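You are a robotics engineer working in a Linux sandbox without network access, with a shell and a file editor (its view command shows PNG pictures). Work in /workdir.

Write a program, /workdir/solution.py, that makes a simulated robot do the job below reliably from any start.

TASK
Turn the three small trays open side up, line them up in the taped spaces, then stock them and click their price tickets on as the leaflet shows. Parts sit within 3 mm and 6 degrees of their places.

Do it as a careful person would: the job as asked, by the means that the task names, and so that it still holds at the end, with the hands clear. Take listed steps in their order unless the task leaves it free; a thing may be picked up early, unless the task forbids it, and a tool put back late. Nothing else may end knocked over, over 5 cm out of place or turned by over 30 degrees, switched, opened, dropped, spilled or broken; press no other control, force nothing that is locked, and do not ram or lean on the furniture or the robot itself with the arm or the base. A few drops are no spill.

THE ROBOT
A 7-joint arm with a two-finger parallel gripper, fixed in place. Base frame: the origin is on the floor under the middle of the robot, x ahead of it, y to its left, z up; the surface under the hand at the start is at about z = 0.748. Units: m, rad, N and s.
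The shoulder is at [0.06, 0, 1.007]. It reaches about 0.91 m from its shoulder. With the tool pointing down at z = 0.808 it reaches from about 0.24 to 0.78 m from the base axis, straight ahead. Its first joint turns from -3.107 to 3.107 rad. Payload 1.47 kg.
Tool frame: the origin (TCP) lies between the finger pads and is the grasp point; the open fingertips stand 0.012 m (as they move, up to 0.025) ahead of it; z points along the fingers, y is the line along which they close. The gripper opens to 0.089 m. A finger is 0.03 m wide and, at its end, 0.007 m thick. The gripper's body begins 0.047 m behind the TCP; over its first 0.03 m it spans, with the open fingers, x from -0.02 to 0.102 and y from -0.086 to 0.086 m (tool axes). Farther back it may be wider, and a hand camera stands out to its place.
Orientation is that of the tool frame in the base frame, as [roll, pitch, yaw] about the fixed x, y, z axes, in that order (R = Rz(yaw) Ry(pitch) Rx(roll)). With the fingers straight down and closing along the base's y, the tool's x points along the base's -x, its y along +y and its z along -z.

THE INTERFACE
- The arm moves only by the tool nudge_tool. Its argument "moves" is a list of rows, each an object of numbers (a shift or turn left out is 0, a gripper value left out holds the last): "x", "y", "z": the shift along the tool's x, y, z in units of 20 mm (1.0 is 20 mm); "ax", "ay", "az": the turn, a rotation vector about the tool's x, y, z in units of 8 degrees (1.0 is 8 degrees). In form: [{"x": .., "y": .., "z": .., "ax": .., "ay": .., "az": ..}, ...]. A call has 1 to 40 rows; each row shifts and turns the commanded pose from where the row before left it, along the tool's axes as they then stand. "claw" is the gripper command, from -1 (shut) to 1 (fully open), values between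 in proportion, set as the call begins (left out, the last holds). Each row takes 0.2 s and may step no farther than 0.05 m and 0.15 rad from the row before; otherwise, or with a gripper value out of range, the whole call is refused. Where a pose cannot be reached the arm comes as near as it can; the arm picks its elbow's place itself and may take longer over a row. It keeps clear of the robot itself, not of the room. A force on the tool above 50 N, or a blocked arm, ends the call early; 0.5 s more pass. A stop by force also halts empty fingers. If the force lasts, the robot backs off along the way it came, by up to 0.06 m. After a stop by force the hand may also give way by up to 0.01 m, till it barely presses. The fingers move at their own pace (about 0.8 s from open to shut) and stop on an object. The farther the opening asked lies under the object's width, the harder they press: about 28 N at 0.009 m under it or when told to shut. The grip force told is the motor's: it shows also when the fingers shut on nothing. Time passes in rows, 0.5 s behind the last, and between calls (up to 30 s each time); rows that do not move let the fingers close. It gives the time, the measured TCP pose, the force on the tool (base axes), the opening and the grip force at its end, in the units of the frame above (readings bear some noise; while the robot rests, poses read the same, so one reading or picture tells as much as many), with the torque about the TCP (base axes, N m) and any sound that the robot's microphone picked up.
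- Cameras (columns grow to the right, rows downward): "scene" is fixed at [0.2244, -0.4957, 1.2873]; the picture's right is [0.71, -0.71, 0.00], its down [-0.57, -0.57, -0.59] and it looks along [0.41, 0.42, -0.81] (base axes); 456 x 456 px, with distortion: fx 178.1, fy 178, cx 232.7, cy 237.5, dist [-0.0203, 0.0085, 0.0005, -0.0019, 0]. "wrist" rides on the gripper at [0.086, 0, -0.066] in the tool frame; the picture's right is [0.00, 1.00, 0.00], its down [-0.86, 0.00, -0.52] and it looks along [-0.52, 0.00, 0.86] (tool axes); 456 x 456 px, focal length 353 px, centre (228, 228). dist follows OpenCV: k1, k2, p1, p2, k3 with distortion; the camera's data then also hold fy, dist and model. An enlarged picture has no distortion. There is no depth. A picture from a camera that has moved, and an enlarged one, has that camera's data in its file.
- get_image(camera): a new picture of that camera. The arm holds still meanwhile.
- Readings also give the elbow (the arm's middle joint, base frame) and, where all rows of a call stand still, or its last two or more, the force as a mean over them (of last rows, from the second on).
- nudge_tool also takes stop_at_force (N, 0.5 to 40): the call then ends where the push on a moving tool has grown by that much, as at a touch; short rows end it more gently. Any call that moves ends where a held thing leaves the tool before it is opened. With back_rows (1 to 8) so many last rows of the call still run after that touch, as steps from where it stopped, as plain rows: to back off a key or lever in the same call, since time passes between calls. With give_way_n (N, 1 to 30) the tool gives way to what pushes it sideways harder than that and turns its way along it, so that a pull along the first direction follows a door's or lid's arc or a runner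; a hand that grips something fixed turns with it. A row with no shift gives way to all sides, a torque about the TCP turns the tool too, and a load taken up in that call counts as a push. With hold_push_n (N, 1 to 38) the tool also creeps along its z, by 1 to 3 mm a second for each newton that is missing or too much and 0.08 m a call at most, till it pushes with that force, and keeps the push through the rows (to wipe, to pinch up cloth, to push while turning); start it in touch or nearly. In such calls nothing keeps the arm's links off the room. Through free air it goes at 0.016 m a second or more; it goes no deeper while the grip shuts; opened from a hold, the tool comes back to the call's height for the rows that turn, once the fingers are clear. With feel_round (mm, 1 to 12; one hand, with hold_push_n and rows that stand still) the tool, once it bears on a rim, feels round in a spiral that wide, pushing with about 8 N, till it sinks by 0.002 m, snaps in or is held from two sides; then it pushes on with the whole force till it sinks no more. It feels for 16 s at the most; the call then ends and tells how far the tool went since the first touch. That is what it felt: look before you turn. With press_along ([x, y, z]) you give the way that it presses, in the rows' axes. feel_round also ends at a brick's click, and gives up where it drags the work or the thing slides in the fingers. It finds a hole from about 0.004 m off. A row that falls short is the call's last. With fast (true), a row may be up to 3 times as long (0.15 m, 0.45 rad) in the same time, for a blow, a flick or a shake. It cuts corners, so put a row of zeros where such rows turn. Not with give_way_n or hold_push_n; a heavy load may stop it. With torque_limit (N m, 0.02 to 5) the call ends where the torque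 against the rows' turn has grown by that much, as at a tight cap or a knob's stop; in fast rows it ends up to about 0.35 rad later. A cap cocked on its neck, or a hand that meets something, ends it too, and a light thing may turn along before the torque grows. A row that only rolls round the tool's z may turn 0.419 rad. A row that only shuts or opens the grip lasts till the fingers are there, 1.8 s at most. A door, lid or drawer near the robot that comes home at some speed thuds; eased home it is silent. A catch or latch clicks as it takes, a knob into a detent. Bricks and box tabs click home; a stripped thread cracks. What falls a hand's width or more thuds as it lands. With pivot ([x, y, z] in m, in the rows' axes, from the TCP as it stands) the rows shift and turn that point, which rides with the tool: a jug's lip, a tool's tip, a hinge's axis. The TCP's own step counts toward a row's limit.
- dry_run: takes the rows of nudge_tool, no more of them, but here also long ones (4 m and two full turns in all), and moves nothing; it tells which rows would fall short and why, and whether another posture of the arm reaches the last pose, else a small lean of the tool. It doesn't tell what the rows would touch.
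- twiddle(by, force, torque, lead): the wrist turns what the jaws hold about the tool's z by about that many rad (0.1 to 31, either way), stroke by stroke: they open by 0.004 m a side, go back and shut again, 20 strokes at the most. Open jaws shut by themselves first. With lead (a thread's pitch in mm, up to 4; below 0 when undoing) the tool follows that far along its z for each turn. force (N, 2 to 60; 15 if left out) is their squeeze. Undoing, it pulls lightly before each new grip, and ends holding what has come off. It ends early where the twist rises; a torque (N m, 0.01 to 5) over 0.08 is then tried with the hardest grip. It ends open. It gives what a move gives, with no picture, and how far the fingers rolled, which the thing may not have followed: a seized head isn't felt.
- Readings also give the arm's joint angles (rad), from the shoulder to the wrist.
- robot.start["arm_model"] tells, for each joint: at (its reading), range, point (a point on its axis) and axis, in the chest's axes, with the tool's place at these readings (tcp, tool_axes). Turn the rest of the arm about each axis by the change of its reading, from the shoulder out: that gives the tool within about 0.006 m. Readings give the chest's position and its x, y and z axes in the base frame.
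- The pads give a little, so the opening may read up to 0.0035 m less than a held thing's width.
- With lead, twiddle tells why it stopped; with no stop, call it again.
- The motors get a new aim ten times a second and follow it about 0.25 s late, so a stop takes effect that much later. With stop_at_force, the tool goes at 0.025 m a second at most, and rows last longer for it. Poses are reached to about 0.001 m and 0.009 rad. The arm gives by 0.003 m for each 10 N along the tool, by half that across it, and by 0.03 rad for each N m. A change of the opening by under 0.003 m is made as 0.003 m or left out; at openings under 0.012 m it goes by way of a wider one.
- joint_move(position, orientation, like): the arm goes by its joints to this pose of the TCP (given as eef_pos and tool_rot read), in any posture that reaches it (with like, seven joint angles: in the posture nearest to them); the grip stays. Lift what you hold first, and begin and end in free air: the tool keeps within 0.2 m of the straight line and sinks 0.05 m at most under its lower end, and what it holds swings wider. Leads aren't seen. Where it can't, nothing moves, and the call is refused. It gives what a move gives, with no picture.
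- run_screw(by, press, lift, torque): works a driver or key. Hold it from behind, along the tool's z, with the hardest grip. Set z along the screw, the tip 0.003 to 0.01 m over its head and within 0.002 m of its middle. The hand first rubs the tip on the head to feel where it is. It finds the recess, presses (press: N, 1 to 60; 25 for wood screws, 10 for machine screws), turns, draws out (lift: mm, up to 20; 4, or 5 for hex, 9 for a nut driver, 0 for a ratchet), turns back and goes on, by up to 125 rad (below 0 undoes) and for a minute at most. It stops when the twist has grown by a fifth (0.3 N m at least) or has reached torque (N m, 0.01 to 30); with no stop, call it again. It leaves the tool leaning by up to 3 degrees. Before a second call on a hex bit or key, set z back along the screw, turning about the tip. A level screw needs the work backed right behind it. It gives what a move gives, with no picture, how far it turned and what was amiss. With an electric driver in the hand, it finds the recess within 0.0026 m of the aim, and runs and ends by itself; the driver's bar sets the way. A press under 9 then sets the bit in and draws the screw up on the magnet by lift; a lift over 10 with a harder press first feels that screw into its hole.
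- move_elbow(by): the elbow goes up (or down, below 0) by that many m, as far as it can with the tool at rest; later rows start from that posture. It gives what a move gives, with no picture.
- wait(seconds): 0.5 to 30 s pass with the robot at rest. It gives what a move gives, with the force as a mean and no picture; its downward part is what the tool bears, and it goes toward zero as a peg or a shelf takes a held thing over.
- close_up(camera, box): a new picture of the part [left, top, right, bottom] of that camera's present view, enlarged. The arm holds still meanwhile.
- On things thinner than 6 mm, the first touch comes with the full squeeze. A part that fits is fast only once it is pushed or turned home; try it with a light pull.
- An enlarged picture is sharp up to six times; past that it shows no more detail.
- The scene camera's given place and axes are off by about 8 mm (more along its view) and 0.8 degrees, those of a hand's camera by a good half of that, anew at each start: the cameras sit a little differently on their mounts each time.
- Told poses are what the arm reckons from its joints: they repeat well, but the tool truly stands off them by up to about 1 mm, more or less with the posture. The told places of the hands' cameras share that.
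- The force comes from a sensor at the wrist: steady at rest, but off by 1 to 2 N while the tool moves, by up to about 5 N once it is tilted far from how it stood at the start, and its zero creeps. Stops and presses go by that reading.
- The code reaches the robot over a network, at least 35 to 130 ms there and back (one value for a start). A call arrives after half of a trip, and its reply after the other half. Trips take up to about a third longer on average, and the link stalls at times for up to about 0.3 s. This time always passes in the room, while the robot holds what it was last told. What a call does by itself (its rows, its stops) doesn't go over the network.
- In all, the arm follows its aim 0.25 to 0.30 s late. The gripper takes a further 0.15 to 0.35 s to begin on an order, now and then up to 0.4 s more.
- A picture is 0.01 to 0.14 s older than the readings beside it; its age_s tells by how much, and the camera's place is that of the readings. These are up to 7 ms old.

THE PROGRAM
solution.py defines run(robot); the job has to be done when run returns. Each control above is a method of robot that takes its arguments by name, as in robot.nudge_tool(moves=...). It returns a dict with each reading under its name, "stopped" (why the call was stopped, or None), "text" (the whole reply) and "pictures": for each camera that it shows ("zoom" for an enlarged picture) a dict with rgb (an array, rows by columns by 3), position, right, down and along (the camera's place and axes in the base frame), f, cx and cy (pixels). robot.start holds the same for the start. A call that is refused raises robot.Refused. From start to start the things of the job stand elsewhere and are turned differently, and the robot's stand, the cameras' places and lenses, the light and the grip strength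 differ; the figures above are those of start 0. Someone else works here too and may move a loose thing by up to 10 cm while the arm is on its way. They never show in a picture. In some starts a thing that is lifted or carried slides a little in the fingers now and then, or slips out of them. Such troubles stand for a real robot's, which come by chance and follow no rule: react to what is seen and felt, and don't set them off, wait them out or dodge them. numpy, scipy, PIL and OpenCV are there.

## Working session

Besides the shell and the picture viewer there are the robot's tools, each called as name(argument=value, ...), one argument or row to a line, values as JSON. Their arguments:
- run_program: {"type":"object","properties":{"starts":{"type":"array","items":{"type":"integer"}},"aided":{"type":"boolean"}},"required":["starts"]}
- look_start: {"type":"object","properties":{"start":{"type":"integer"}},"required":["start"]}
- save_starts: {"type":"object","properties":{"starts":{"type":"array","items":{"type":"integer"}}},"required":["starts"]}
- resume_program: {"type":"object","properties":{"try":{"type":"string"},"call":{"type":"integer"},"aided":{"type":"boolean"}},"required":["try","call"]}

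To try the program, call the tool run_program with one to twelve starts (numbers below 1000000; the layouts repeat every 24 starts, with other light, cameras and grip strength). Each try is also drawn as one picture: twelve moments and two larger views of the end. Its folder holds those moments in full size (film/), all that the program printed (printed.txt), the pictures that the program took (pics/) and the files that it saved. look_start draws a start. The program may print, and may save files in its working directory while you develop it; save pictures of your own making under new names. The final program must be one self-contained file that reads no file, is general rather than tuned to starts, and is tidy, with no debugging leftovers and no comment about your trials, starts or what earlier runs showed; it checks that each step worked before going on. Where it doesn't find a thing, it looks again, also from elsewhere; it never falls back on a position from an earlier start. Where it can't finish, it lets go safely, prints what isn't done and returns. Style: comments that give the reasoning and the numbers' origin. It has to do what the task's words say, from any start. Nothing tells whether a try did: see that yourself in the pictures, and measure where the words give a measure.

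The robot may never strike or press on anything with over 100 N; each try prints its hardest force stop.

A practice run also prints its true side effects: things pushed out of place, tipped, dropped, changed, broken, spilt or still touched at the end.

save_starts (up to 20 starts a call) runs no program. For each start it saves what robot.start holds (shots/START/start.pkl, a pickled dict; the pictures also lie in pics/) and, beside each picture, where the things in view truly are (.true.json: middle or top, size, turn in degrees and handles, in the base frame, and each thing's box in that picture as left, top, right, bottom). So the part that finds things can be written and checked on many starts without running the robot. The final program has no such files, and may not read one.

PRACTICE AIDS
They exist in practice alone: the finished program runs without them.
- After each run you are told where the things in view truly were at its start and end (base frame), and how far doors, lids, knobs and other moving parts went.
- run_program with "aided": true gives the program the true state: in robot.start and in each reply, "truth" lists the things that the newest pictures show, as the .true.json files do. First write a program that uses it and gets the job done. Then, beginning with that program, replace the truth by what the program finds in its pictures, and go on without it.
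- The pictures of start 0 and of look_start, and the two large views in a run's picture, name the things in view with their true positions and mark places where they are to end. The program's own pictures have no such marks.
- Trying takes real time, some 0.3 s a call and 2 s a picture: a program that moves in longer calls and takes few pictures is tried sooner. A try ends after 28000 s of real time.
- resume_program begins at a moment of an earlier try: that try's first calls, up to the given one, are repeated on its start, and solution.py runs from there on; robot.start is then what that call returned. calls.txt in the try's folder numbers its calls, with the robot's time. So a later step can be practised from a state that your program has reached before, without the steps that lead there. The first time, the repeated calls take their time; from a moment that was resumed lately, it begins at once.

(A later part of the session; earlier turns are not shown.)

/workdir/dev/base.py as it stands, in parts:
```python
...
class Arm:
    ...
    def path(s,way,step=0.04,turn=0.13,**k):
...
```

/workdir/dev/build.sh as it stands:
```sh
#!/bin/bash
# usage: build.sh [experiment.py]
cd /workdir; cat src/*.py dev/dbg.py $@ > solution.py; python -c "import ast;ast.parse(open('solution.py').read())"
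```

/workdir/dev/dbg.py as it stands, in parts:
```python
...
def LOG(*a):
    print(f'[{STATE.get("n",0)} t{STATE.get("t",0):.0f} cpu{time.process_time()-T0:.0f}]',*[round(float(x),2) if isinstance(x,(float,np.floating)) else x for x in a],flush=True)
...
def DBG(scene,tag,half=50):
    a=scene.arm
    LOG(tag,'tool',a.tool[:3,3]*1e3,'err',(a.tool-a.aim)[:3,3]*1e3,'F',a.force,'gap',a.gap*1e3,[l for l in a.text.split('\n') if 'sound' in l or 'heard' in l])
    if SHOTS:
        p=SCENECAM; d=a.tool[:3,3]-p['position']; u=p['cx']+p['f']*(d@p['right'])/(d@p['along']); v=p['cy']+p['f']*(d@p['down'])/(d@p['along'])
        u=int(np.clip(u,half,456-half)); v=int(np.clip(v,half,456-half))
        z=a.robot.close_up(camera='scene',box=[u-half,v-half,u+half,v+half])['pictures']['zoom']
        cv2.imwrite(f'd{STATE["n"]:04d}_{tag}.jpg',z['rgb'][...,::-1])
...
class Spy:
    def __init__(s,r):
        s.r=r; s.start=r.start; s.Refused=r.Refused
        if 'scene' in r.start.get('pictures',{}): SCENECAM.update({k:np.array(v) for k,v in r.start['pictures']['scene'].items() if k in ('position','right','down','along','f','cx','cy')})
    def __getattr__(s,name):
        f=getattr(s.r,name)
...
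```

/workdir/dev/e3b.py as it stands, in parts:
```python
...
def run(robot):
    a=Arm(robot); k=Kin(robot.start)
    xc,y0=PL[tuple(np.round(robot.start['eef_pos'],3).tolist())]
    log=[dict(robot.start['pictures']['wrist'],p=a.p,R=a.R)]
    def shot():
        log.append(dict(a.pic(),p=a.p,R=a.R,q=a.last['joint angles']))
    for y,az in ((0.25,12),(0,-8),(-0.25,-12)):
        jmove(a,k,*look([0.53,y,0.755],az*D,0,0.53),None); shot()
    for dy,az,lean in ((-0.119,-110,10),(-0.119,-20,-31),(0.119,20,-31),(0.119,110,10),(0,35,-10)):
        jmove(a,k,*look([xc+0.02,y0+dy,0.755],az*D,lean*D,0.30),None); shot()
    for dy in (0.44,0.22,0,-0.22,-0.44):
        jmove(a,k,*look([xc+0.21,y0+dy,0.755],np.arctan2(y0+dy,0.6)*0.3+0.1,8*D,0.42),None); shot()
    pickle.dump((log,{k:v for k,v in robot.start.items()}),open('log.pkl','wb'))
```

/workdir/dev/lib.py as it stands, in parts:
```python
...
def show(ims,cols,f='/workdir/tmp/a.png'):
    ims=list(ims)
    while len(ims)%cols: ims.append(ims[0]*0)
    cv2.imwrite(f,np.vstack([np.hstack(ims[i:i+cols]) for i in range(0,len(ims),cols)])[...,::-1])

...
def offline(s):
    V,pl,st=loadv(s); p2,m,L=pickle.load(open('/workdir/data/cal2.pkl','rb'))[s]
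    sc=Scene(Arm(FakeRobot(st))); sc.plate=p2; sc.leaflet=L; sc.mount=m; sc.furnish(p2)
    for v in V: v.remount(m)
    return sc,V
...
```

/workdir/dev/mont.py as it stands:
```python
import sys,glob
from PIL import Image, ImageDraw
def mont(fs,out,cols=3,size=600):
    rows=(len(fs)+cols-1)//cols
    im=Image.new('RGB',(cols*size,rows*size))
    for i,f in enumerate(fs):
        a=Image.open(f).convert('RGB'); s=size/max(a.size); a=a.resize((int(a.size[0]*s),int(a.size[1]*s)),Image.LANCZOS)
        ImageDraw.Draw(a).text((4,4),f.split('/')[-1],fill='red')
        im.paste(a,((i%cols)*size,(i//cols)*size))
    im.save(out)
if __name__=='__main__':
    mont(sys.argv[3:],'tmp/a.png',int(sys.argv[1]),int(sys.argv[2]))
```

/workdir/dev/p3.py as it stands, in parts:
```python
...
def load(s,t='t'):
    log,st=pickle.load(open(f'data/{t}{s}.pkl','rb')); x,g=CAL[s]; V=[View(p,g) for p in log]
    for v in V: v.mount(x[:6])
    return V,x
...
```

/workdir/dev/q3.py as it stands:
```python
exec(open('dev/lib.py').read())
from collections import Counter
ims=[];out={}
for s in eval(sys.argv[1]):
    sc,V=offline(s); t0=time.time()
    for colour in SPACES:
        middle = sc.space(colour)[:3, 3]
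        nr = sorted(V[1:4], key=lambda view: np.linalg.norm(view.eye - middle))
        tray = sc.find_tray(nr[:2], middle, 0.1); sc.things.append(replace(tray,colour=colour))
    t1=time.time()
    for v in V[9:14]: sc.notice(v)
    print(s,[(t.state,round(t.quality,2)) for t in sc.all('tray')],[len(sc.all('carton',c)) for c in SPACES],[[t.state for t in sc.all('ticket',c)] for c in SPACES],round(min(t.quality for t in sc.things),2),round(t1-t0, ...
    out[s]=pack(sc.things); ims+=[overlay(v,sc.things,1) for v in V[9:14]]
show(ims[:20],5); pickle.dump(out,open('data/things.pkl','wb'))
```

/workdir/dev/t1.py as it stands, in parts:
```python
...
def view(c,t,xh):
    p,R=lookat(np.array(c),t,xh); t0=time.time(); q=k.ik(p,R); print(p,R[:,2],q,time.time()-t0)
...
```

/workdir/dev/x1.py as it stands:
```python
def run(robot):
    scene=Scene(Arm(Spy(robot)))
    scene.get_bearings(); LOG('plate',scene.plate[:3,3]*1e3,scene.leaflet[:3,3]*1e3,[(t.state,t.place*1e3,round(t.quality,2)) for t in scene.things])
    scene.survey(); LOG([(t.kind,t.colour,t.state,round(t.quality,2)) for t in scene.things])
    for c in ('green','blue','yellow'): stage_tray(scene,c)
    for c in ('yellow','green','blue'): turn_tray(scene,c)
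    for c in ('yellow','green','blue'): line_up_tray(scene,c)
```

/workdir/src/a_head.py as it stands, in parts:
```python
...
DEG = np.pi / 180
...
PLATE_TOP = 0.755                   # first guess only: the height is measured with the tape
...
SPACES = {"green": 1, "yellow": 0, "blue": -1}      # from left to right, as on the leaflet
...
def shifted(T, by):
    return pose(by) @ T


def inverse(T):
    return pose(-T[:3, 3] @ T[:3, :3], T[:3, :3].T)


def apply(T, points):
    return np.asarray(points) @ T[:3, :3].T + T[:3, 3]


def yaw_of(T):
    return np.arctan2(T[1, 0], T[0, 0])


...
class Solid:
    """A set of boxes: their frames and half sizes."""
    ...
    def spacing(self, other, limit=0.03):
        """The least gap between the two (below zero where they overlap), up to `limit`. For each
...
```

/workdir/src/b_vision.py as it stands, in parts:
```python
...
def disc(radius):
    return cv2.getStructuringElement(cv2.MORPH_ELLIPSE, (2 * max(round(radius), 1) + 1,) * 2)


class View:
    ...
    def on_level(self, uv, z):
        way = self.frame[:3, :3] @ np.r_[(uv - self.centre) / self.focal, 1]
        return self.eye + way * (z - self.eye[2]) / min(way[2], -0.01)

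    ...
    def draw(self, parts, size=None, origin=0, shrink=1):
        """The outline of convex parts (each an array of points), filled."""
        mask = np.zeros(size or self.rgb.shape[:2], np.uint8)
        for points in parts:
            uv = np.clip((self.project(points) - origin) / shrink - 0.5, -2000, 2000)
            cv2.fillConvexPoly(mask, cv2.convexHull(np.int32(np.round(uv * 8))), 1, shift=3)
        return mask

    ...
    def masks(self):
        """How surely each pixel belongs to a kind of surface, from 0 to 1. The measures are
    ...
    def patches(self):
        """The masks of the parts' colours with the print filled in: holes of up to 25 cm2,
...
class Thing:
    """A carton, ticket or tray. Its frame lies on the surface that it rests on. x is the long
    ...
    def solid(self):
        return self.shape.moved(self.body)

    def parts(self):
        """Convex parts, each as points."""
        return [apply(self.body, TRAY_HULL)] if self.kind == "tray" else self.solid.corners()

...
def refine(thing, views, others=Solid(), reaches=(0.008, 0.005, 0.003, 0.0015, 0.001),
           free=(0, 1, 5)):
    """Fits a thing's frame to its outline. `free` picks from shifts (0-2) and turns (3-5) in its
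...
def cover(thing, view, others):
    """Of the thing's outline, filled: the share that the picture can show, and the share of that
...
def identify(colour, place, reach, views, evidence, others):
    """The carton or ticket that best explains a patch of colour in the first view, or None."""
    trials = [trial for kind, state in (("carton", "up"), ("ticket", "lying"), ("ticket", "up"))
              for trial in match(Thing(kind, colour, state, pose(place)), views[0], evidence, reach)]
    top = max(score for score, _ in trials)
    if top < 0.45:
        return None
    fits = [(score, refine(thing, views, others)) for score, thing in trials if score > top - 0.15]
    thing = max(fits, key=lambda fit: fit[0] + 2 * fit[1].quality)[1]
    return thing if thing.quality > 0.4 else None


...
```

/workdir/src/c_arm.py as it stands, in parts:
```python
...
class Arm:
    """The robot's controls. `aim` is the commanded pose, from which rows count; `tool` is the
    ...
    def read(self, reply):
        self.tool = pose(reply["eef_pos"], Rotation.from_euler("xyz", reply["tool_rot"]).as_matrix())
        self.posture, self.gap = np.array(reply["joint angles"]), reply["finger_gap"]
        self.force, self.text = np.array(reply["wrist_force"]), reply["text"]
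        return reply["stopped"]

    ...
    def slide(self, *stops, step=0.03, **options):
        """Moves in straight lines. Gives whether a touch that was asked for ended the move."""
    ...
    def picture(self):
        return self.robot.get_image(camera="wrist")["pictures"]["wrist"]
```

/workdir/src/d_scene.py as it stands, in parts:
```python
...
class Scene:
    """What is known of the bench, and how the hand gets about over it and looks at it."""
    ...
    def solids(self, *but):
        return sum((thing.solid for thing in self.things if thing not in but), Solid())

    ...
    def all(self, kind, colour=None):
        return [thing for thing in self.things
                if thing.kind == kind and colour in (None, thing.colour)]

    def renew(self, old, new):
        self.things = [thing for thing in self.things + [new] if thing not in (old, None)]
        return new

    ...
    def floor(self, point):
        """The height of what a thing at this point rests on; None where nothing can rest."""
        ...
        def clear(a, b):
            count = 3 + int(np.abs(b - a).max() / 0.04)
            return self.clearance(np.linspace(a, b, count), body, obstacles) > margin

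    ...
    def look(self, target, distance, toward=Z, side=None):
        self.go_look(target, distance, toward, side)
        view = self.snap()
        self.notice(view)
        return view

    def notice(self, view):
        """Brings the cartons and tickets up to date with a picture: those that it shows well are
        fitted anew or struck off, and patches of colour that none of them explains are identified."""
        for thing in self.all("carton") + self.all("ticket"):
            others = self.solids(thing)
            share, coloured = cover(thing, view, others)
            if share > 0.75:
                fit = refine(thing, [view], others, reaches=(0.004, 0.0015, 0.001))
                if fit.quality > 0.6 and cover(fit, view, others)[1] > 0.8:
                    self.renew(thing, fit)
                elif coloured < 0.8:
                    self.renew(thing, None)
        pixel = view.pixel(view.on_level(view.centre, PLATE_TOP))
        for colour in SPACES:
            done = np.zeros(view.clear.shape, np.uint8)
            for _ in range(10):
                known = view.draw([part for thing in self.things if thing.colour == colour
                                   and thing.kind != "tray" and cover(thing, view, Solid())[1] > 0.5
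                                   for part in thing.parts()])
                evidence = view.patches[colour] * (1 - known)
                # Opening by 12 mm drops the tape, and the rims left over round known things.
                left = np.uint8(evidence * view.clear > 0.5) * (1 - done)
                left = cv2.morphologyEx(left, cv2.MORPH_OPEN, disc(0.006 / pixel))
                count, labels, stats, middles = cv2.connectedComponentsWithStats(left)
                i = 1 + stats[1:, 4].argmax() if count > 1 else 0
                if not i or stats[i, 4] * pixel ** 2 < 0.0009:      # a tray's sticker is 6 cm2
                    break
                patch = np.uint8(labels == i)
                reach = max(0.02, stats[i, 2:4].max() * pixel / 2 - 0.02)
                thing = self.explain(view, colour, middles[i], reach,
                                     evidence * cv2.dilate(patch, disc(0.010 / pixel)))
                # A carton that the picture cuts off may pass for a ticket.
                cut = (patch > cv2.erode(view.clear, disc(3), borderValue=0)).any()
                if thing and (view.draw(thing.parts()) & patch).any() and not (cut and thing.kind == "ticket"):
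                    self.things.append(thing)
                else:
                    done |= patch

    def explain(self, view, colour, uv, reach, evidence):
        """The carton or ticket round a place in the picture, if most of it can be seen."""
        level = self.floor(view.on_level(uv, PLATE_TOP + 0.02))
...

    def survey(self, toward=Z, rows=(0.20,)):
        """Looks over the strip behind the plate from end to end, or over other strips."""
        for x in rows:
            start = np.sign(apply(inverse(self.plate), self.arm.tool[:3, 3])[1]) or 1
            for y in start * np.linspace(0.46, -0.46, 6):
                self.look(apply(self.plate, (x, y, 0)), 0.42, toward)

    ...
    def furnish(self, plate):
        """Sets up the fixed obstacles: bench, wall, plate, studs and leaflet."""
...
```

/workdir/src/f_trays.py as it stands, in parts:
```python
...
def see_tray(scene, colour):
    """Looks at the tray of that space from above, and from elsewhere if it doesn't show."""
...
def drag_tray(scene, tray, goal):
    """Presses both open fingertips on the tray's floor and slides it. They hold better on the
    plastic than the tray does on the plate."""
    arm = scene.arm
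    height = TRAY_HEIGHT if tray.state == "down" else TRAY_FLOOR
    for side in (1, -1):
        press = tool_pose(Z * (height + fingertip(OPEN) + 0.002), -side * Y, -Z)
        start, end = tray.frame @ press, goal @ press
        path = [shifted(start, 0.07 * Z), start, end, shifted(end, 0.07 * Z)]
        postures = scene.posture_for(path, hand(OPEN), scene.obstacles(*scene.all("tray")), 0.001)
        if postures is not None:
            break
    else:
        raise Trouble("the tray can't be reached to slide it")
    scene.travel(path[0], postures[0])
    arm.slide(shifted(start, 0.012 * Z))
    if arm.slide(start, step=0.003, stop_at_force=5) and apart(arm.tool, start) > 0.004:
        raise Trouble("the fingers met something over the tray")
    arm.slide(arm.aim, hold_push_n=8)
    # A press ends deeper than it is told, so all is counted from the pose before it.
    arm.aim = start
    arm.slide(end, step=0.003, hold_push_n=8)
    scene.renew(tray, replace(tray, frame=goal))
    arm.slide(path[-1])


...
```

View /workdir/tmp/a0.png

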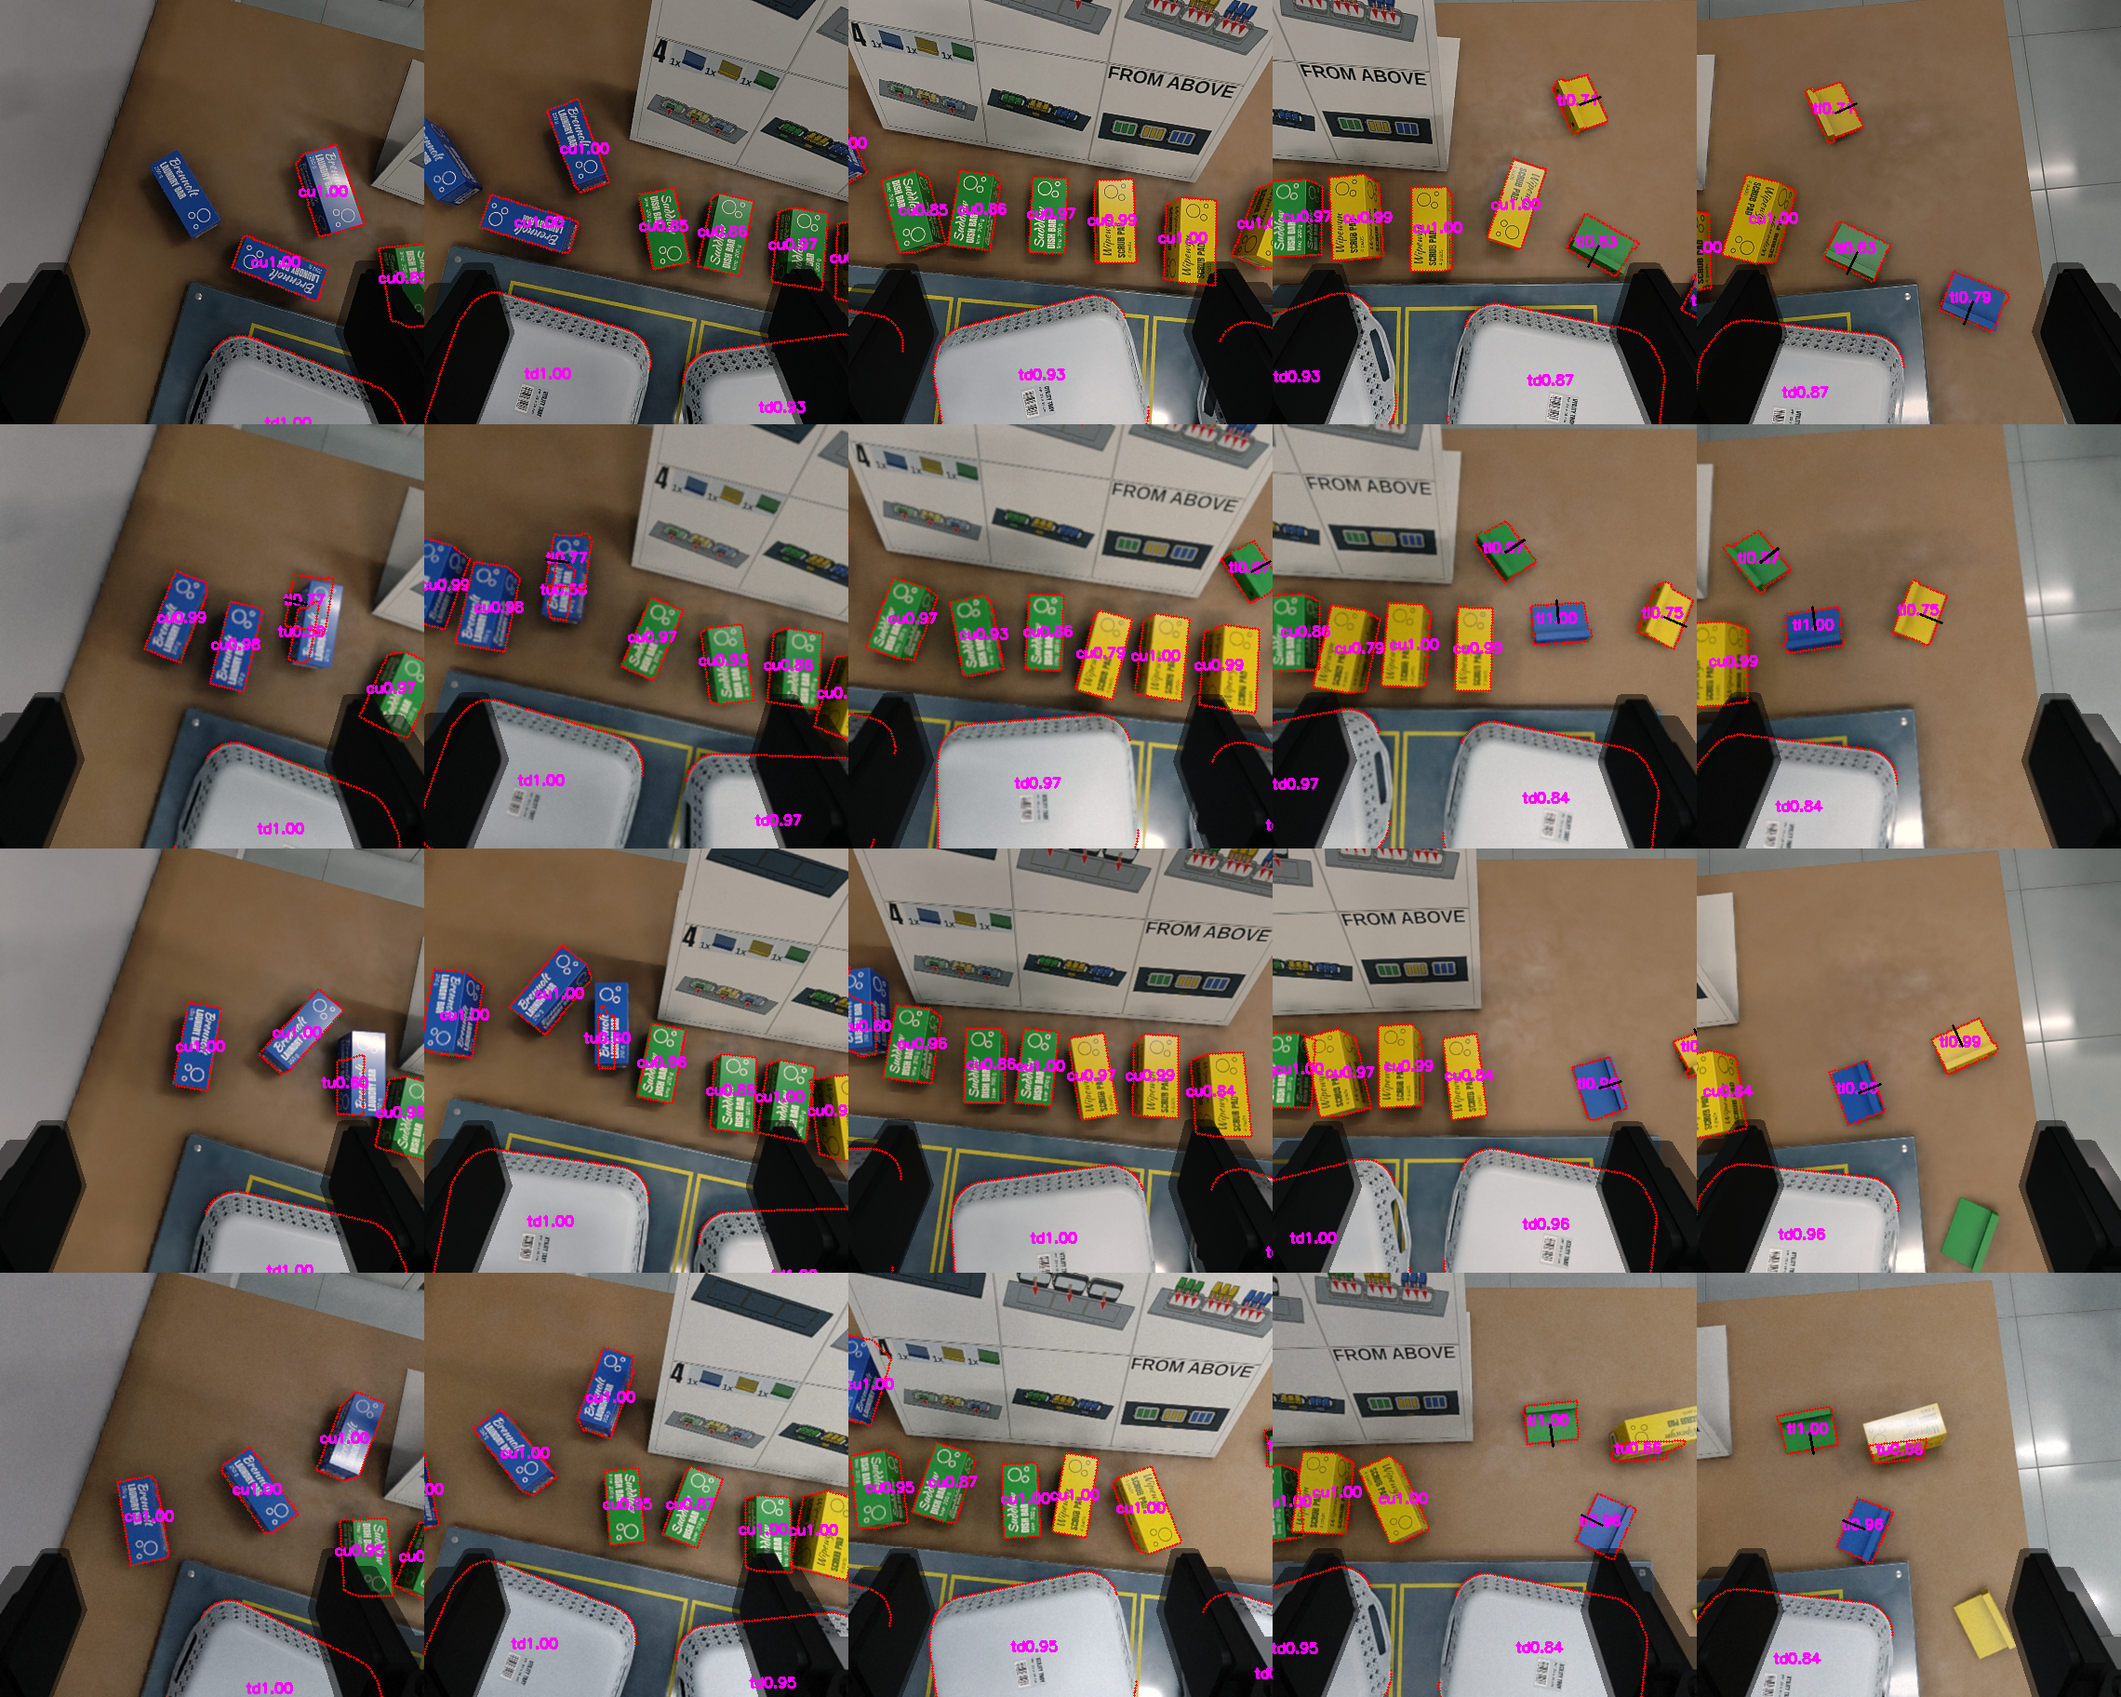

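```bash
cd /workdir; python - <<'E'
p='src/d_scene.py'; s=open(p).read()
a=s.index('    def notice(self, view):'); b=s.index('    def survey(')
s=s[:a]+'''    def notice(self, view):
        """Brings the cartons and tickets up to date with a picture. Those that it shows well are
        fitted anew. One that no longer fits is kept only if its colour is still there and nothing
        explains that better: a lamp's sheen can hide half of a carton."""
        doubtful = []
        for thing in self.all("carton") + self.all("ticket"):
            others = self.solids(thing)
            if cover(thing, view, others)[0] > 0.75:
                fit = refine(thing, [view], others, reaches=(0.004, 0.0015, 0.001))
                coloured = cover(fit, view, others)[1]
                sure = fit.quality > 0.85 and coloured > 0.3
                self.renew(thing, fit if sure else None)
                if not sure and coloured > (0.3 if fit.quality > 0.6 else 0.7):
                    doubtful.append(fit if fit.quality > 0.6 else replace(thing, quality=0.6))
        for colour in SPACES:
            self.discover(view, colour)
        for thing in doubtful:
            rivals = [other for other in self.all("carton") + self.all("ticket")
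                      if other.colour == thing.colour and other.solid.spacing(thing.solid) < -0.003]
            if all(other.quality < thing.quality for other in rivals):
                self.things = [other for other in self.things if other not in rivals] + [thing]

    def discover(self, view, colour):
        """Adds the things behind the patches of a colour that no known thing explains."""
        pixel = view.pixel(view.on_level(view.centre, PLATE_TOP))
        unknown = np.ones(view.clear.shape, np.uint8)
        for thing in self.all("carton", colour) + self.all("ticket", colour):
            if cover(thing, view, Solid())[1] > 0.3:
                unknown &= 1 - view.draw(thing.parts())
        for _ in range(10):
            # Opening by 12 mm drops the tape, and the fringes left round known things.
            evidence = view.patches[colour] * unknown
            left = cv2.morphologyEx(np.uint8(evidence * view.clear > 0.5), cv2.MORPH_OPEN, disc(0.006 / pixel))
            count, labels, stats, middles = cv2.connectedComponentsWithStats(left)
            i = 1 + stats[1:, 4].argmax() if count > 1 else 0
            if not i or stats[i, 4] * pixel ** 2 < 0.0009:      # a tray's sticker is 6 cm2
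                return
            patch, others, thing = np.uint8(labels == i), self.solids(), None
            level = self.floor(view.on_level(middles[i], PLATE_TOP + 0.02))
            if level is not None:
                reach = max(0.025, stats[i, 2:4].max() * pixel / 2 - 0.02)
                thing = identify(colour, view.on_level(middles[i], level + 0.02) - 0.02 * Z, reach,
                                 [view], evidence * cv2.dilate(patch, disc(0.020 / pixel)), others)
            if thing and (view.draw(thing.parts()) & patch).any():
                # A carton that the picture cuts off may pass for a ticket.
                cut = (patch > cv2.erode(view.clear, disc(3), borderValue=0)).any()
                if (cover(thing, view, others)[0] > 0.7 and thing.solid.spacing(others) > -0.006
                        and not (cut and thing.kind == "ticket")):
                    self.things.append(thing)
                    patch = view.draw(thing.parts())
            unknown &= 1 - patch

'''+s[b:]
s=s.replace('''            for y in start * np.linspace(0.46, -0.46, 6):
                self.look(apply(self.plate, (x, y, 0)), 0.42, toward)''','''            for y in start * np.linspace(0.5, -0.5, 6):     # things also lie beside the plate's ends
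                self.look(apply(self.plate, (x - 0.06 * (abs(y) > 0.4), y, 0)), 0.42, toward)''')
open(p,'w').write(s)
p='src/b_vision.py'; s=open(p).read()
s=s.replace('''    fits = [(score, refine(thing, views, others)) for score, thing in trials if score > top - 0.15]
''','''    fits = [(score, refine(thing, views, others)) for score, thing in trials
            if score > top - 0.2 or thing.kind == "carton"]
''').replace("if top < 0.45:","if top < 0.4:").replace("return thing if thing.quality > 0.4 else None","return thing if thing.quality > 0.55 else None")
open(p,'w').write(s)
E
python dev/q3.py "range(20)"; cat > dev/q4.py <<'E'
exec(open('dev/lib.py').read())
sc,V=offline(1); v=V[9]
show([np.dstack([np.uint8(m*255)]*3) for m in (v.masks['blue'],v.patches['blue'],v.masks['bench'])],3)
E
python dev/q4.py
```

```text
0 [('down', 0.94), ('down', 0.93), ('down', 0.81)] [3, 3, 3] [['lying'], ['lying'], ['lying']] 0.76 1.0 2.4
1 [('down', 1.0), ('down', 0.93), ('down', 0.87)] [3, 3, 3] [['lying'], ['lying'], ['lying']] 0.63 1.0 2.4
2 [('down', 1.0), ('down', 0.92), ('down', 0.88)] [3, 3, 3] [['lying'], ['lying'], ['lying']] 0.85 0.9 1.6
3 [('down', 1.0), ('down', 1.0), ('down', 0.87)] [3, 3, 3] [['lying'], ['lying'], ['lying']] 0.86 0.8 2.1
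4 [('down', 1.0), ('down', 0.87), ('down', 0.83)] [3, 3, 3] [['lying'], ['lying'], ['lying']] 0.75 0.9 2.0
5 [('down', 0.88), ('down', 0.88), ('down', 0.59)] [3, 3, 3] [['lying'], ['lying'], ['lying']] 0.59 0.9 2.0
6 [('down', 1.0), ('down', 0.97), ('down', 0.84)] [3, 3, 3] [['lying'], ['lying'], ['lying']] 0.78 1.0 2.3
7 [('down', 0.97), ('down', 1.0), ('down', 0.99)] [3, 3, 3] [['lying'], ['lying'], ['lying']] 0.85 0.9 2.3
8 [('down', 1.0), ('down', 0.92), ('down', 0.86)] [3, 3, 3] [['lying'], ['lying'], ['up']] 0.81 1.0 2.3
9 [('down', 0.98), ('down', 0.96), ('down', 0.88)] [3, 3, 3] [['lying'], ['lying'], ['lying']] 0.8 1.0 2.0
10 [('down', 0.98), ('down', 0.91), ('down', 0.79)] [3, 3, 3] [['lying'], ['lying'], ['lying']] 0.79 0.9 2.0
11 [('down', 1.0), ('down', 1.0), ('down', 0.96)] [3, 3, 3] [[], ['lying'], ['lying']] 0.84 0.9 2.0
12 [('down', 1.0), ('down', 1.0), ('down', 1.0)] [3, 3, 3] [['lying'], ['lying'], ['lying']] 0.84 0.8 2.2
13 [('down', 1.0), ('down', 0.95), ('down', 0.84)] [3, 3, 3] [['lying'], [], ['lying']] 0.84 0.9 2.3
14 [('down', 0.97), ('down', 0.9), ('down', 0.76)] [3, 3, 3] [['lying'], ['lying'], ['lying']] 0.76 1.0 2.2
15 [('down', 0.98), ('down', 0.89), ('down', 0.85)] [3, 3, 3] [['lying'], ['lying'], ['lying']] 0.83 0.9 1.8
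16 [('down', 0.85), ('down', 0.92), ('down', 0.91)] [3, 3, 3] [['lying'], ['lying'], ['lying']] 0.8 0.9 2.0
17 [('down', 1.0), ('down', 1.0), ('down', 0.92)] [3, 3, 3] [['lying'], ['lying'], ['lying']] 0.81 0.9 2.1
18 [('down', 1.0), ('down', 1.0), ('down', 1.0)] [3, 3, 3] [['lying'], ['lying'], ['lying']] 0.71 1.0 2.3
19 [('down', 0.97), ('down', 0.97), ('down', 0.88)] [3, 3, 3] [['lying'], ['lying'], ['lying']] 0.88 0.9 1.7
```

View /workdir/tmp/a.png

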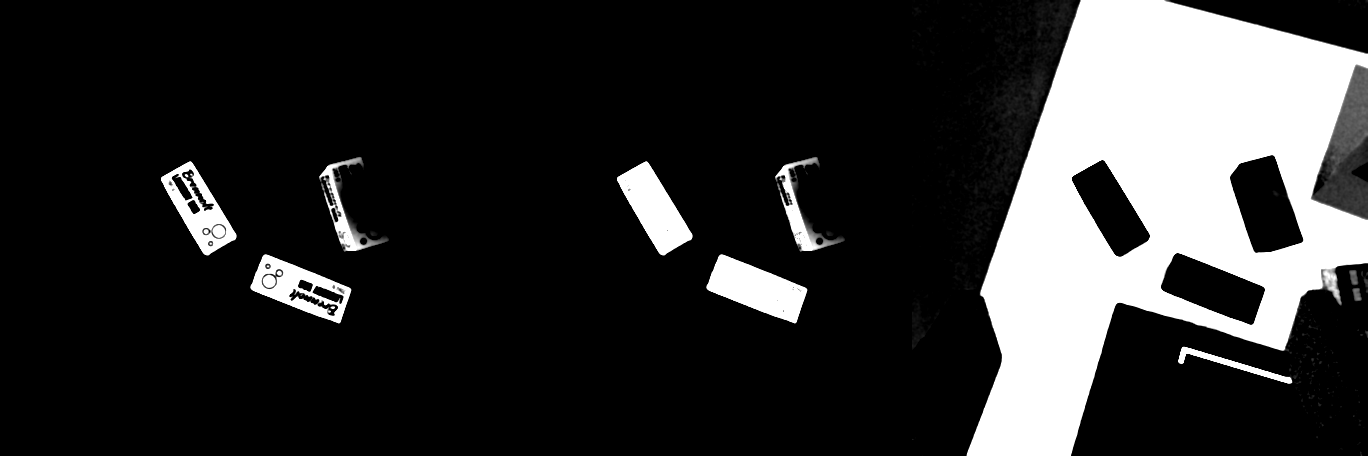

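```bash
cd /workdir; dev/build.sh dev/x1.py
```

```text
(no output)
```

run_program(
  starts=[0],
)

```text
start 0: the program crashed; ended at 130 s after 99 calls; force stops 0; side effects: none; picture: runs/021_start0/film.png
truly, at the start (base frame, m): 
truly, at the end (base frame, m): 
[28 t38 cpu3] plate [ 399.6 -105.5  754.7] [ 683.6 -102.3  739.7] [('down', array([367. , 178. , 754.7]), 0.95), ('down', array([ 404.8, -113.8,  754.7]), 0.94), ('down', array([ 401.1, -389.9,  754.7]), 0.79)]
[40 t53 cpu6] [('tray', 'green', 'down', 0.95), ('tray', 'yellow', 'down', 0.94), ('tray', 'blue', 'down', 0.79), ('ticket', 'green', 'lying', 1.0), ('carton', 'yellow', 'up', 0.97), ('ticket', 'yellow', 'lying', 0.95), ('ticket', 'blue', 'lying', 1.0), ('carton', 'yellow', 'up', 0.98), ('carton', 'yellow', 'up', 0.99), ('carton', 'green', 'up', 0.85), ('carton', 'green', 'up', 0.98), ('carton', 'green', 'up', 0.84), ('carton', 'blue', 'up', 0.94), ('carton', 'blue', 'up', 0.98), ('carton', 'blue', 'up', 1.0)]
Traceback (most recent call last):
  File "solution.py", line 1323, in run
    for c in ('green','blue','yellow'): stage_tray(scene,c)
                                        ~~~~~~~~~~^^^^^^^^^
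  File "solution.py", line 1247, in stage_tray
    raise Trouble("the tray doesn't slide to where it is to be turned")
<run_path>.Trouble: the tray doesn't slide to where it is to be turned
```

```bash
cd /workdir; ls runs/021_start0; wc -l solution.py src/*; sed -n 60,99p runs/021_start0/calls.txt | cut -c1-200; python dev/mont.py 4 450 $(ls runs/021_start0/n*.jpg | tail -8)
```

```text
calls.txt
film
film.png
n0030.jpg
n0030.pkl
n0032.jpg
n0032.pkl
n0034.jpg
n0034.pkl
n0036.jpg
n0036.pkl
n0038.jpg
n0038.pkl
n0040.jpg
n0040.pkl
n0042.jpg
n0042.pkl
n0050.jpg
n0050.pkl
n0058.jpg
n0058.pkl
n0066.jpg
n0066.pkl
n0069.jpg
n0069.pkl
n0077.jpg
n0077.pkl
n0085.jpg
n0085.pkl
n0093.jpg
n0093.pkl
pics
printed.txt
solution.py
  1325 solution.py
   217 src/a_head.py
   437 src/b_vision.py
   161 src/c_arm.py
   289 src/d_scene.py
   167 src/f_trays.py
  2596 total
60 80.2 s nudge_tool
61 81.8 s nudge_tool
62 82.7 s nudge_tool
63 83.7 s nudge_tool
64 85.0 s nudge_tool
65 86.6 s joint_move
66 86.7 s get_image
67 88.7 s joint_move
68 90.3 s joint_move
69 90.4 s get_image
70 92.3 s joint_move
71 93.3 s nudge_tool
72 95.0 s nudge_tool
73 95.8 s nudge_tool
74 99.8 s nudge_tool
75 101.3 s nudge_tool
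76 102.7 s joint_move
77 102.8 s get_image
78 104.7 s joint_move
79 105.7 s nudge_tool
80 107.4 s nudge_tool
81 108.2 s nudge_tool
82 109.9 s nudge_tool
83 111.2 s nudge_tool
84 112.6 s joint_move
85 112.7 s get_image
86 114.5 s joint_move
87 115.6 s nudge_tool
88 117.2 s nudge_tool
89 118.1 s nudge_tool
90 119.1 s nudge_tool
91 120.4 s nudge_tool
92 121.8 s joint_move
93 121.9 s get_image
94 123.8 s joint_move
95 124.8 s nudge_tool
96 126.5 s nudge_tool
97 127.3 s nudge_tool
98 128.3 s nudge_tool
99 129.6 s nudge_tool
```

View /workdir/tmp/a.png

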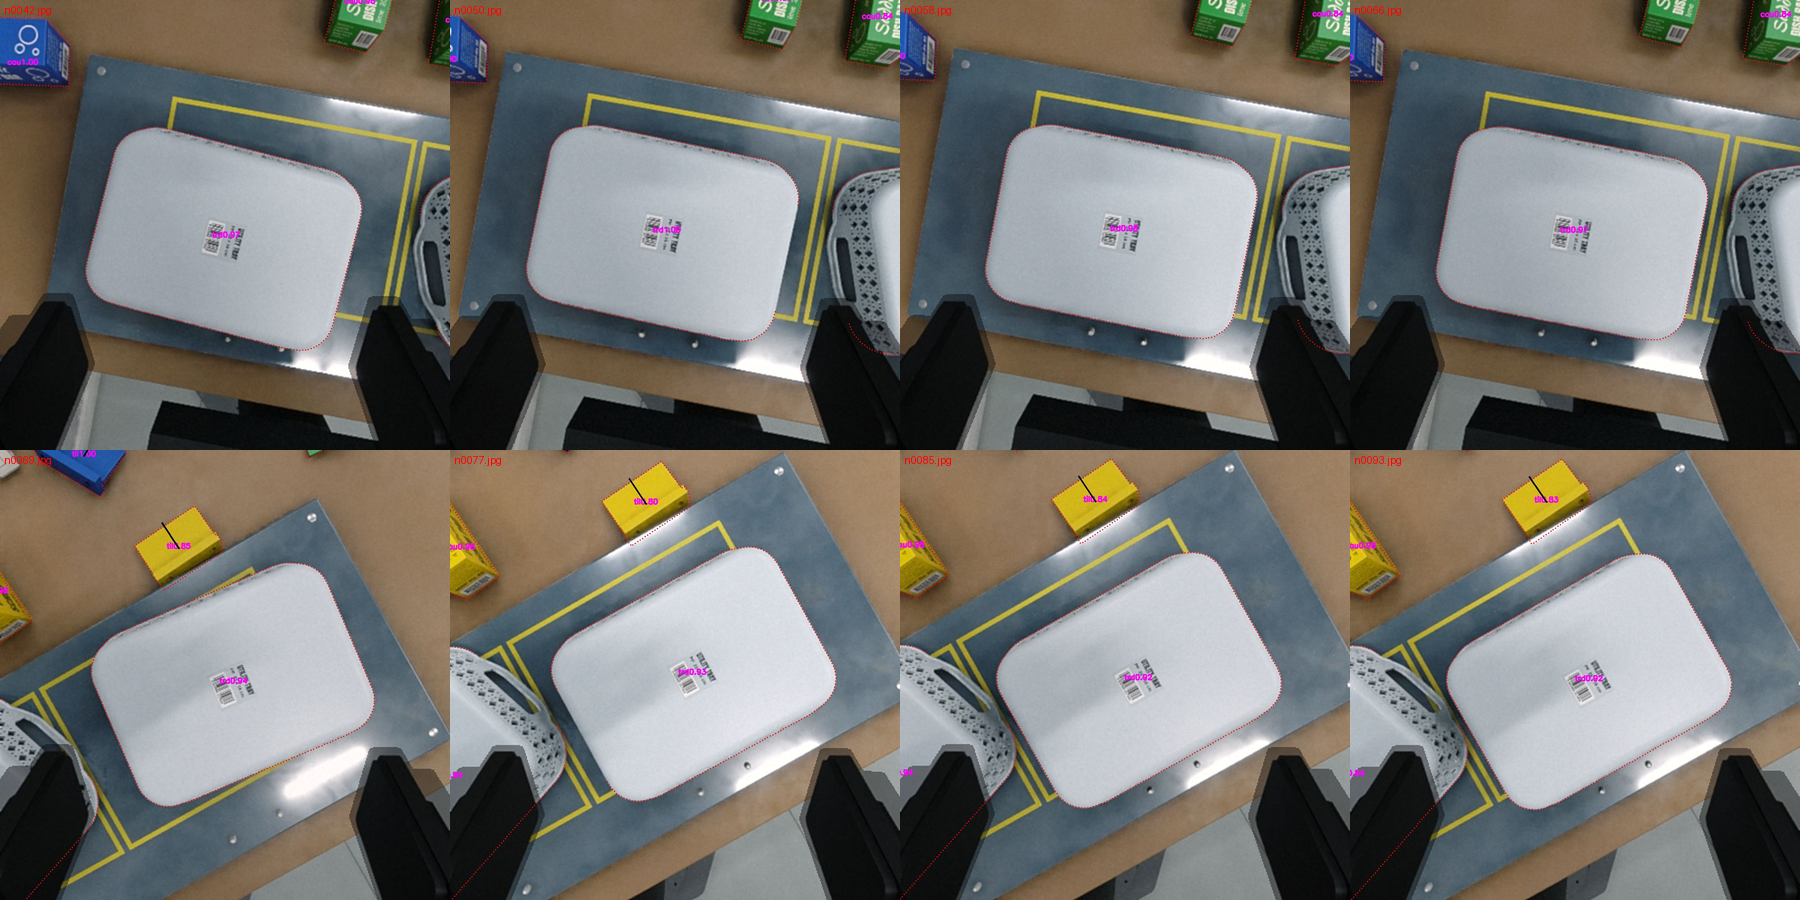

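```bash
cd /workdir; cat > dev/pk.py <<'E'
exec(open('dev/lib.py').read())
for f in sorted(glob.glob(sys.argv[1]+'/n*.pkl')):
    d=pickle.load(open(f,'rb')); P=inverse(d['plate'])
    print(f[-9:-4],[(t[1][0],t[2],tuple(np.round((P@t[3])[:2,3]*1e3,1).tolist()),round(yaw_of(P@t[3])/DEG,1)) for t in d['things'] if t[0]==sys.argv[2]])
E
python dev/pk.py runs/021_start0 tray | sed 's/np.float64//g' | tail -9; grep "^go" runs/010_start0/printed.txt | head -5; grep tray runs/010_start0/printed.txt
```

```text
n0040 [('g', 'down', (-33.4, 283.5), (176.0)), ('y', 'down', (5.2, -8.3), (19.1)), ('b', 'down', (2.3, -284.4), (-6.4))]
n0042 [('y', 'down', (5.2, -8.3), (19.1)), ('b', 'down', (2.3, -284.4), (-6.4)), ('g', 'down', (-34.1, 283.3), (-3.9))]
n0050 [('y', 'down', (5.2, -8.3), (19.1)), ('b', 'down', (2.3, -284.4), (-6.4)), ('g', 'down', (-28.5, 259.2), (-1.4))]
n0058 [('y', 'down', (5.2, -8.3), (19.1)), ('b', 'down', (2.3, -284.4), (-6.4)), ('g', 'down', (-27.7, 251.8), (-0.5))]
n0066 [('y', 'down', (5.2, -8.3), (19.1)), ('b', 'down', (2.3, -284.4), (-6.4)), ('g', 'down', (-28.2, 250.7), (-0.5))]
n0069 [('y', 'down', (5.2, -8.3), (19.1)), ('g', 'down', (-28.2, 250.7), (-0.5)), ('b', 'down', (2.6, -284.1), (-6.3))]
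n0077 [('y', 'down', (5.2, -8.3), (19.1)), ('g', 'down', (-28.2, 250.7), (-0.5)), ('b', 'down', (-24.5, -259.3), (-0.9))]
n0085 [('y', 'down', (5.2, -8.3), (19.1)), ('g', 'down', (-28.2, 250.7), (-0.5)), ('b', 'down', (-28.5, -253.2), (-0.2))]
n0093 [('y', 'down', (5.2, -8.3), (19.1)), ('g', 'down', (-28.2, 250.7), (-0.5)), ('b', 'down', (-29.0, -251.8), (-0.1))]
go [ 0.3533 -0.109   0.829 ] err [-0.2  0.3 -0.2] [0.09 0.01 0.  ] F [0.3, -0.3, 0.1] M [0.05, 0.05, 0.0] gap 0.0887 
go [ 0.3533 -0.109   0.8285] err [ 0.1 -0.1 -0.6] [-0.01 -0.12  0.  ] F [-2.3, 0.4, 7.1] M [0.1, 0.1, 0.0] gap 0.0892 
go [ 0.37   -0.105   0.8279] err [ 0.2 -0.7  0. ] [ 0.03 -0.   -0.09] F [-1.7, -1.4, 6.7] M [-0.03, 0.04, 0.0] gap 0.0887 
go [ 0.3702 -0.1057  0.9279] err [-0.6  1.5 -4.2] [ 0.03 -0.12 -0.09] F [-0.2, 0.0, -0.1] M [0.03, -0.02, -0.01] gap 0.0887 
go [ 0.4304 -0.1058  0.8103] err [-0.1  0.1 -0.2] [0.   0.12 0.09] F [-0.6, 0.4, -1.2] M [-0.04, 0.06, 0.04] gap 0.0887 
tray [ 0.3686 -0.1057] -0.10511386270329304 0.2617970067364833
```

```bash
cd /workdir; python - <<'E'
p='src/f_trays.py'; s=open(p).read()
s=s.replace('''    arm.slide(arm.aim, hold_push_n=8)
''','''    LOG('touch', (arm.tool - start)[:3, 3] * 1e3, arm.force)
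    arm.slide(arm.aim, hold_push_n=PUSH)
    LOG('pressed', (arm.tool - start)[:3, 3] * 1e3, arm.force)
''').replace('''    arm.slide(end, step=0.003, hold_push_n=8)
''','''    arm.slide(end, step=STEP, hold_push_n=PUSH)
    LOG('dragged', (arm.tool - end)[:3, 3] * 1e3, arm.force, arm.text[-200:])
''')
open(p,'w').write(s)
E
cat > dev/x2.py <<'E'
def restore(robot,d):
    scene=Scene(Arm(Spy(robot))); scene.plate,scene.leaflet,scene.gain,scene.mount=d['plate'],d['leaflet'],d['gain'],d['mount']
    scene.furnish(scene.plate); scene.things=[Thing(*t) for t in d['things']]
    return scene
def run(robot):
    global PUSH,STEP
    scene=restore(robot,SAVED)
    t=see_tray(scene,'green')
    for PUSH,STEP,d in ((8,0.003,(0,0.03,0)),(8,0.01,(0,-0.03,0)),(16,0.003,(0,0.03,0)),(4,0.003,(0,-0.03,0)),(8,0.003,(0.03,0,0)),(16,0.01,(-0.03,0,0))):
        g=shifted(t.frame,d); drag_tray(scene,t,g); t=see_tray(scene,'green'); LOG('RESULT',PUSH,STEP*1e3,d,(t.frame-g)[:3,3]*1e3)
E
cat > dev/saved.py <<'E'
import sys,pickle,numpy as np
d=pickle.load(open(sys.argv[1],'rb')); d.pop('before',None)
np.set_printoptions(precision=8,threshold=10**6)
import json,glob,os
j=json.load(open(os.path.dirname(sys.argv[1])+'/pics/000_scene.json'))
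open('/workdir/tmp/saved.py','w').write('array=np.array\nSAVED='+repr(d)+'\nSCENECAM.update({k:np.array(v) for k,v in '+repr({k:j[k] for k in ('position','right','down','along','f','cx','cy')})+'.items()})\n')
E
cat >> dev/dbg.py <<'E'
def restore(robot,d):
    scene=Scene(Arm(Spy(robot))); scene.plate,scene.leaflet,scene.gain,scene.mount=d['plate'],d['leaflet'],d['gain'],d['mount']
    scene.furnish(scene.plate); scene.things=[Thing(*t) for t in d['things']]
    return scene
E
python dev/saved.py runs/021_start0/n0066.pkl; dev/build.sh tmp/saved.py dev/x2.py
```

```text
(no output)
```

resume_program(
  try="021_start0",
  call=65,
)

```text
start 0: the program crashed; ended at 118 s after 24 calls; force stops 0; side effects: none; picture: runs/022_start0/film.png
truly, at the start (base frame, m): 
truly, at the end (base frame, m): 
[5 t92 cpu0] touch [0.4 0.3 0.3] [ 0.  -0.1  0.3]
[6 t93 cpu0] pressed [ 0.6  0.  -1.2] [-1.3 -0.7  4.6]
[7 t96 cpu0] dragged [ 1.2 -0.4 -1.4] [ 0.  -3.5  8.6] ow: [0.077, 0.0072, 1.3038]
joints allow a turn about the tool's z of: [2.618, -3.665]
chest position: [-0.0, -0.0, 1.007]
chest axes: [[1.0, 0.0, 0.0001], [0.0, 1.0, 0.0001], [-0.0001, -0.0001, 1.0]]
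[10 t99 cpu1] RESULT 8 3.0 (0, 0.03, 0) [ 0.9 -7.2  0. ]
[13 t103 cpu1] touch [ 0.5 -0.1  0.1] [ 0.1 -0.1  0. ]
[14 t104 cpu1] pressed [ 0.8  0.5 -1.2] [-1.  -0.5  4.5]
[15 t106 cpu1] dragged [ 2.8  2.7 -1.6] [-0.5  2.6  8.6] ]
elbow: [0.0651, -0.002, 1.305]
joints allow a turn about the tool's z of: [2.618, -3.665]
chest position: [-0.0, 0.0001, 1.007]
chest axes: [[1.0, 0.0, 0.0001], [0.0, 1.0, 0.0], [-0.0001, 0.0, 1.0]]
[18 t109 cpu1] RESULT 8 10.0 (0, -0.03, 0) [2.5 4.  0. ]
[21 t113 cpu1] touch [0.1 0.1 0. ] [0.4 0.1 0.3]
[22 t114 cpu1] pressed [ 1.4  0.8 -1.3] [-3.3 -1.4 11.2]
[23 t117 cpu1] dragged [ 4.  -0.6 -2.2] [-0.6 -4.8 15.9] .0791, 0.012, 1.3039]
joints allow a turn about the tool's z of: [2.618, -3.491]
chest position: [-0.0001, -0.0001, 1.007]
chest axes: [[1.0, 0.0, 0.0002], [0.0, 1.0, 0.0002], [-0.0002, -0.0002, 1.0]]
Traceback (most recent call last):
  File "solution.py", line 1393, in run
    g=shifted(t.frame,d); drag_tray(scene,t,g); t=see_tray(scene,'green'); LOG('RESULT',PUSH,STEP*1e3,d,(t.frame-g)[:3,3]*1e3)
                          ~~~~~~~~~^^^^^^^^^^^
  File "solution.py", line 1173, in drag_tray
    arm.slide(path[-1])
    ~~~~~~~~~^^^^^^^^^^
  File "solution.py", line 793, in slide
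    raise Trouble(stopped or "the arm fell short")
<run_path>.Trouble: the arm fell short
```

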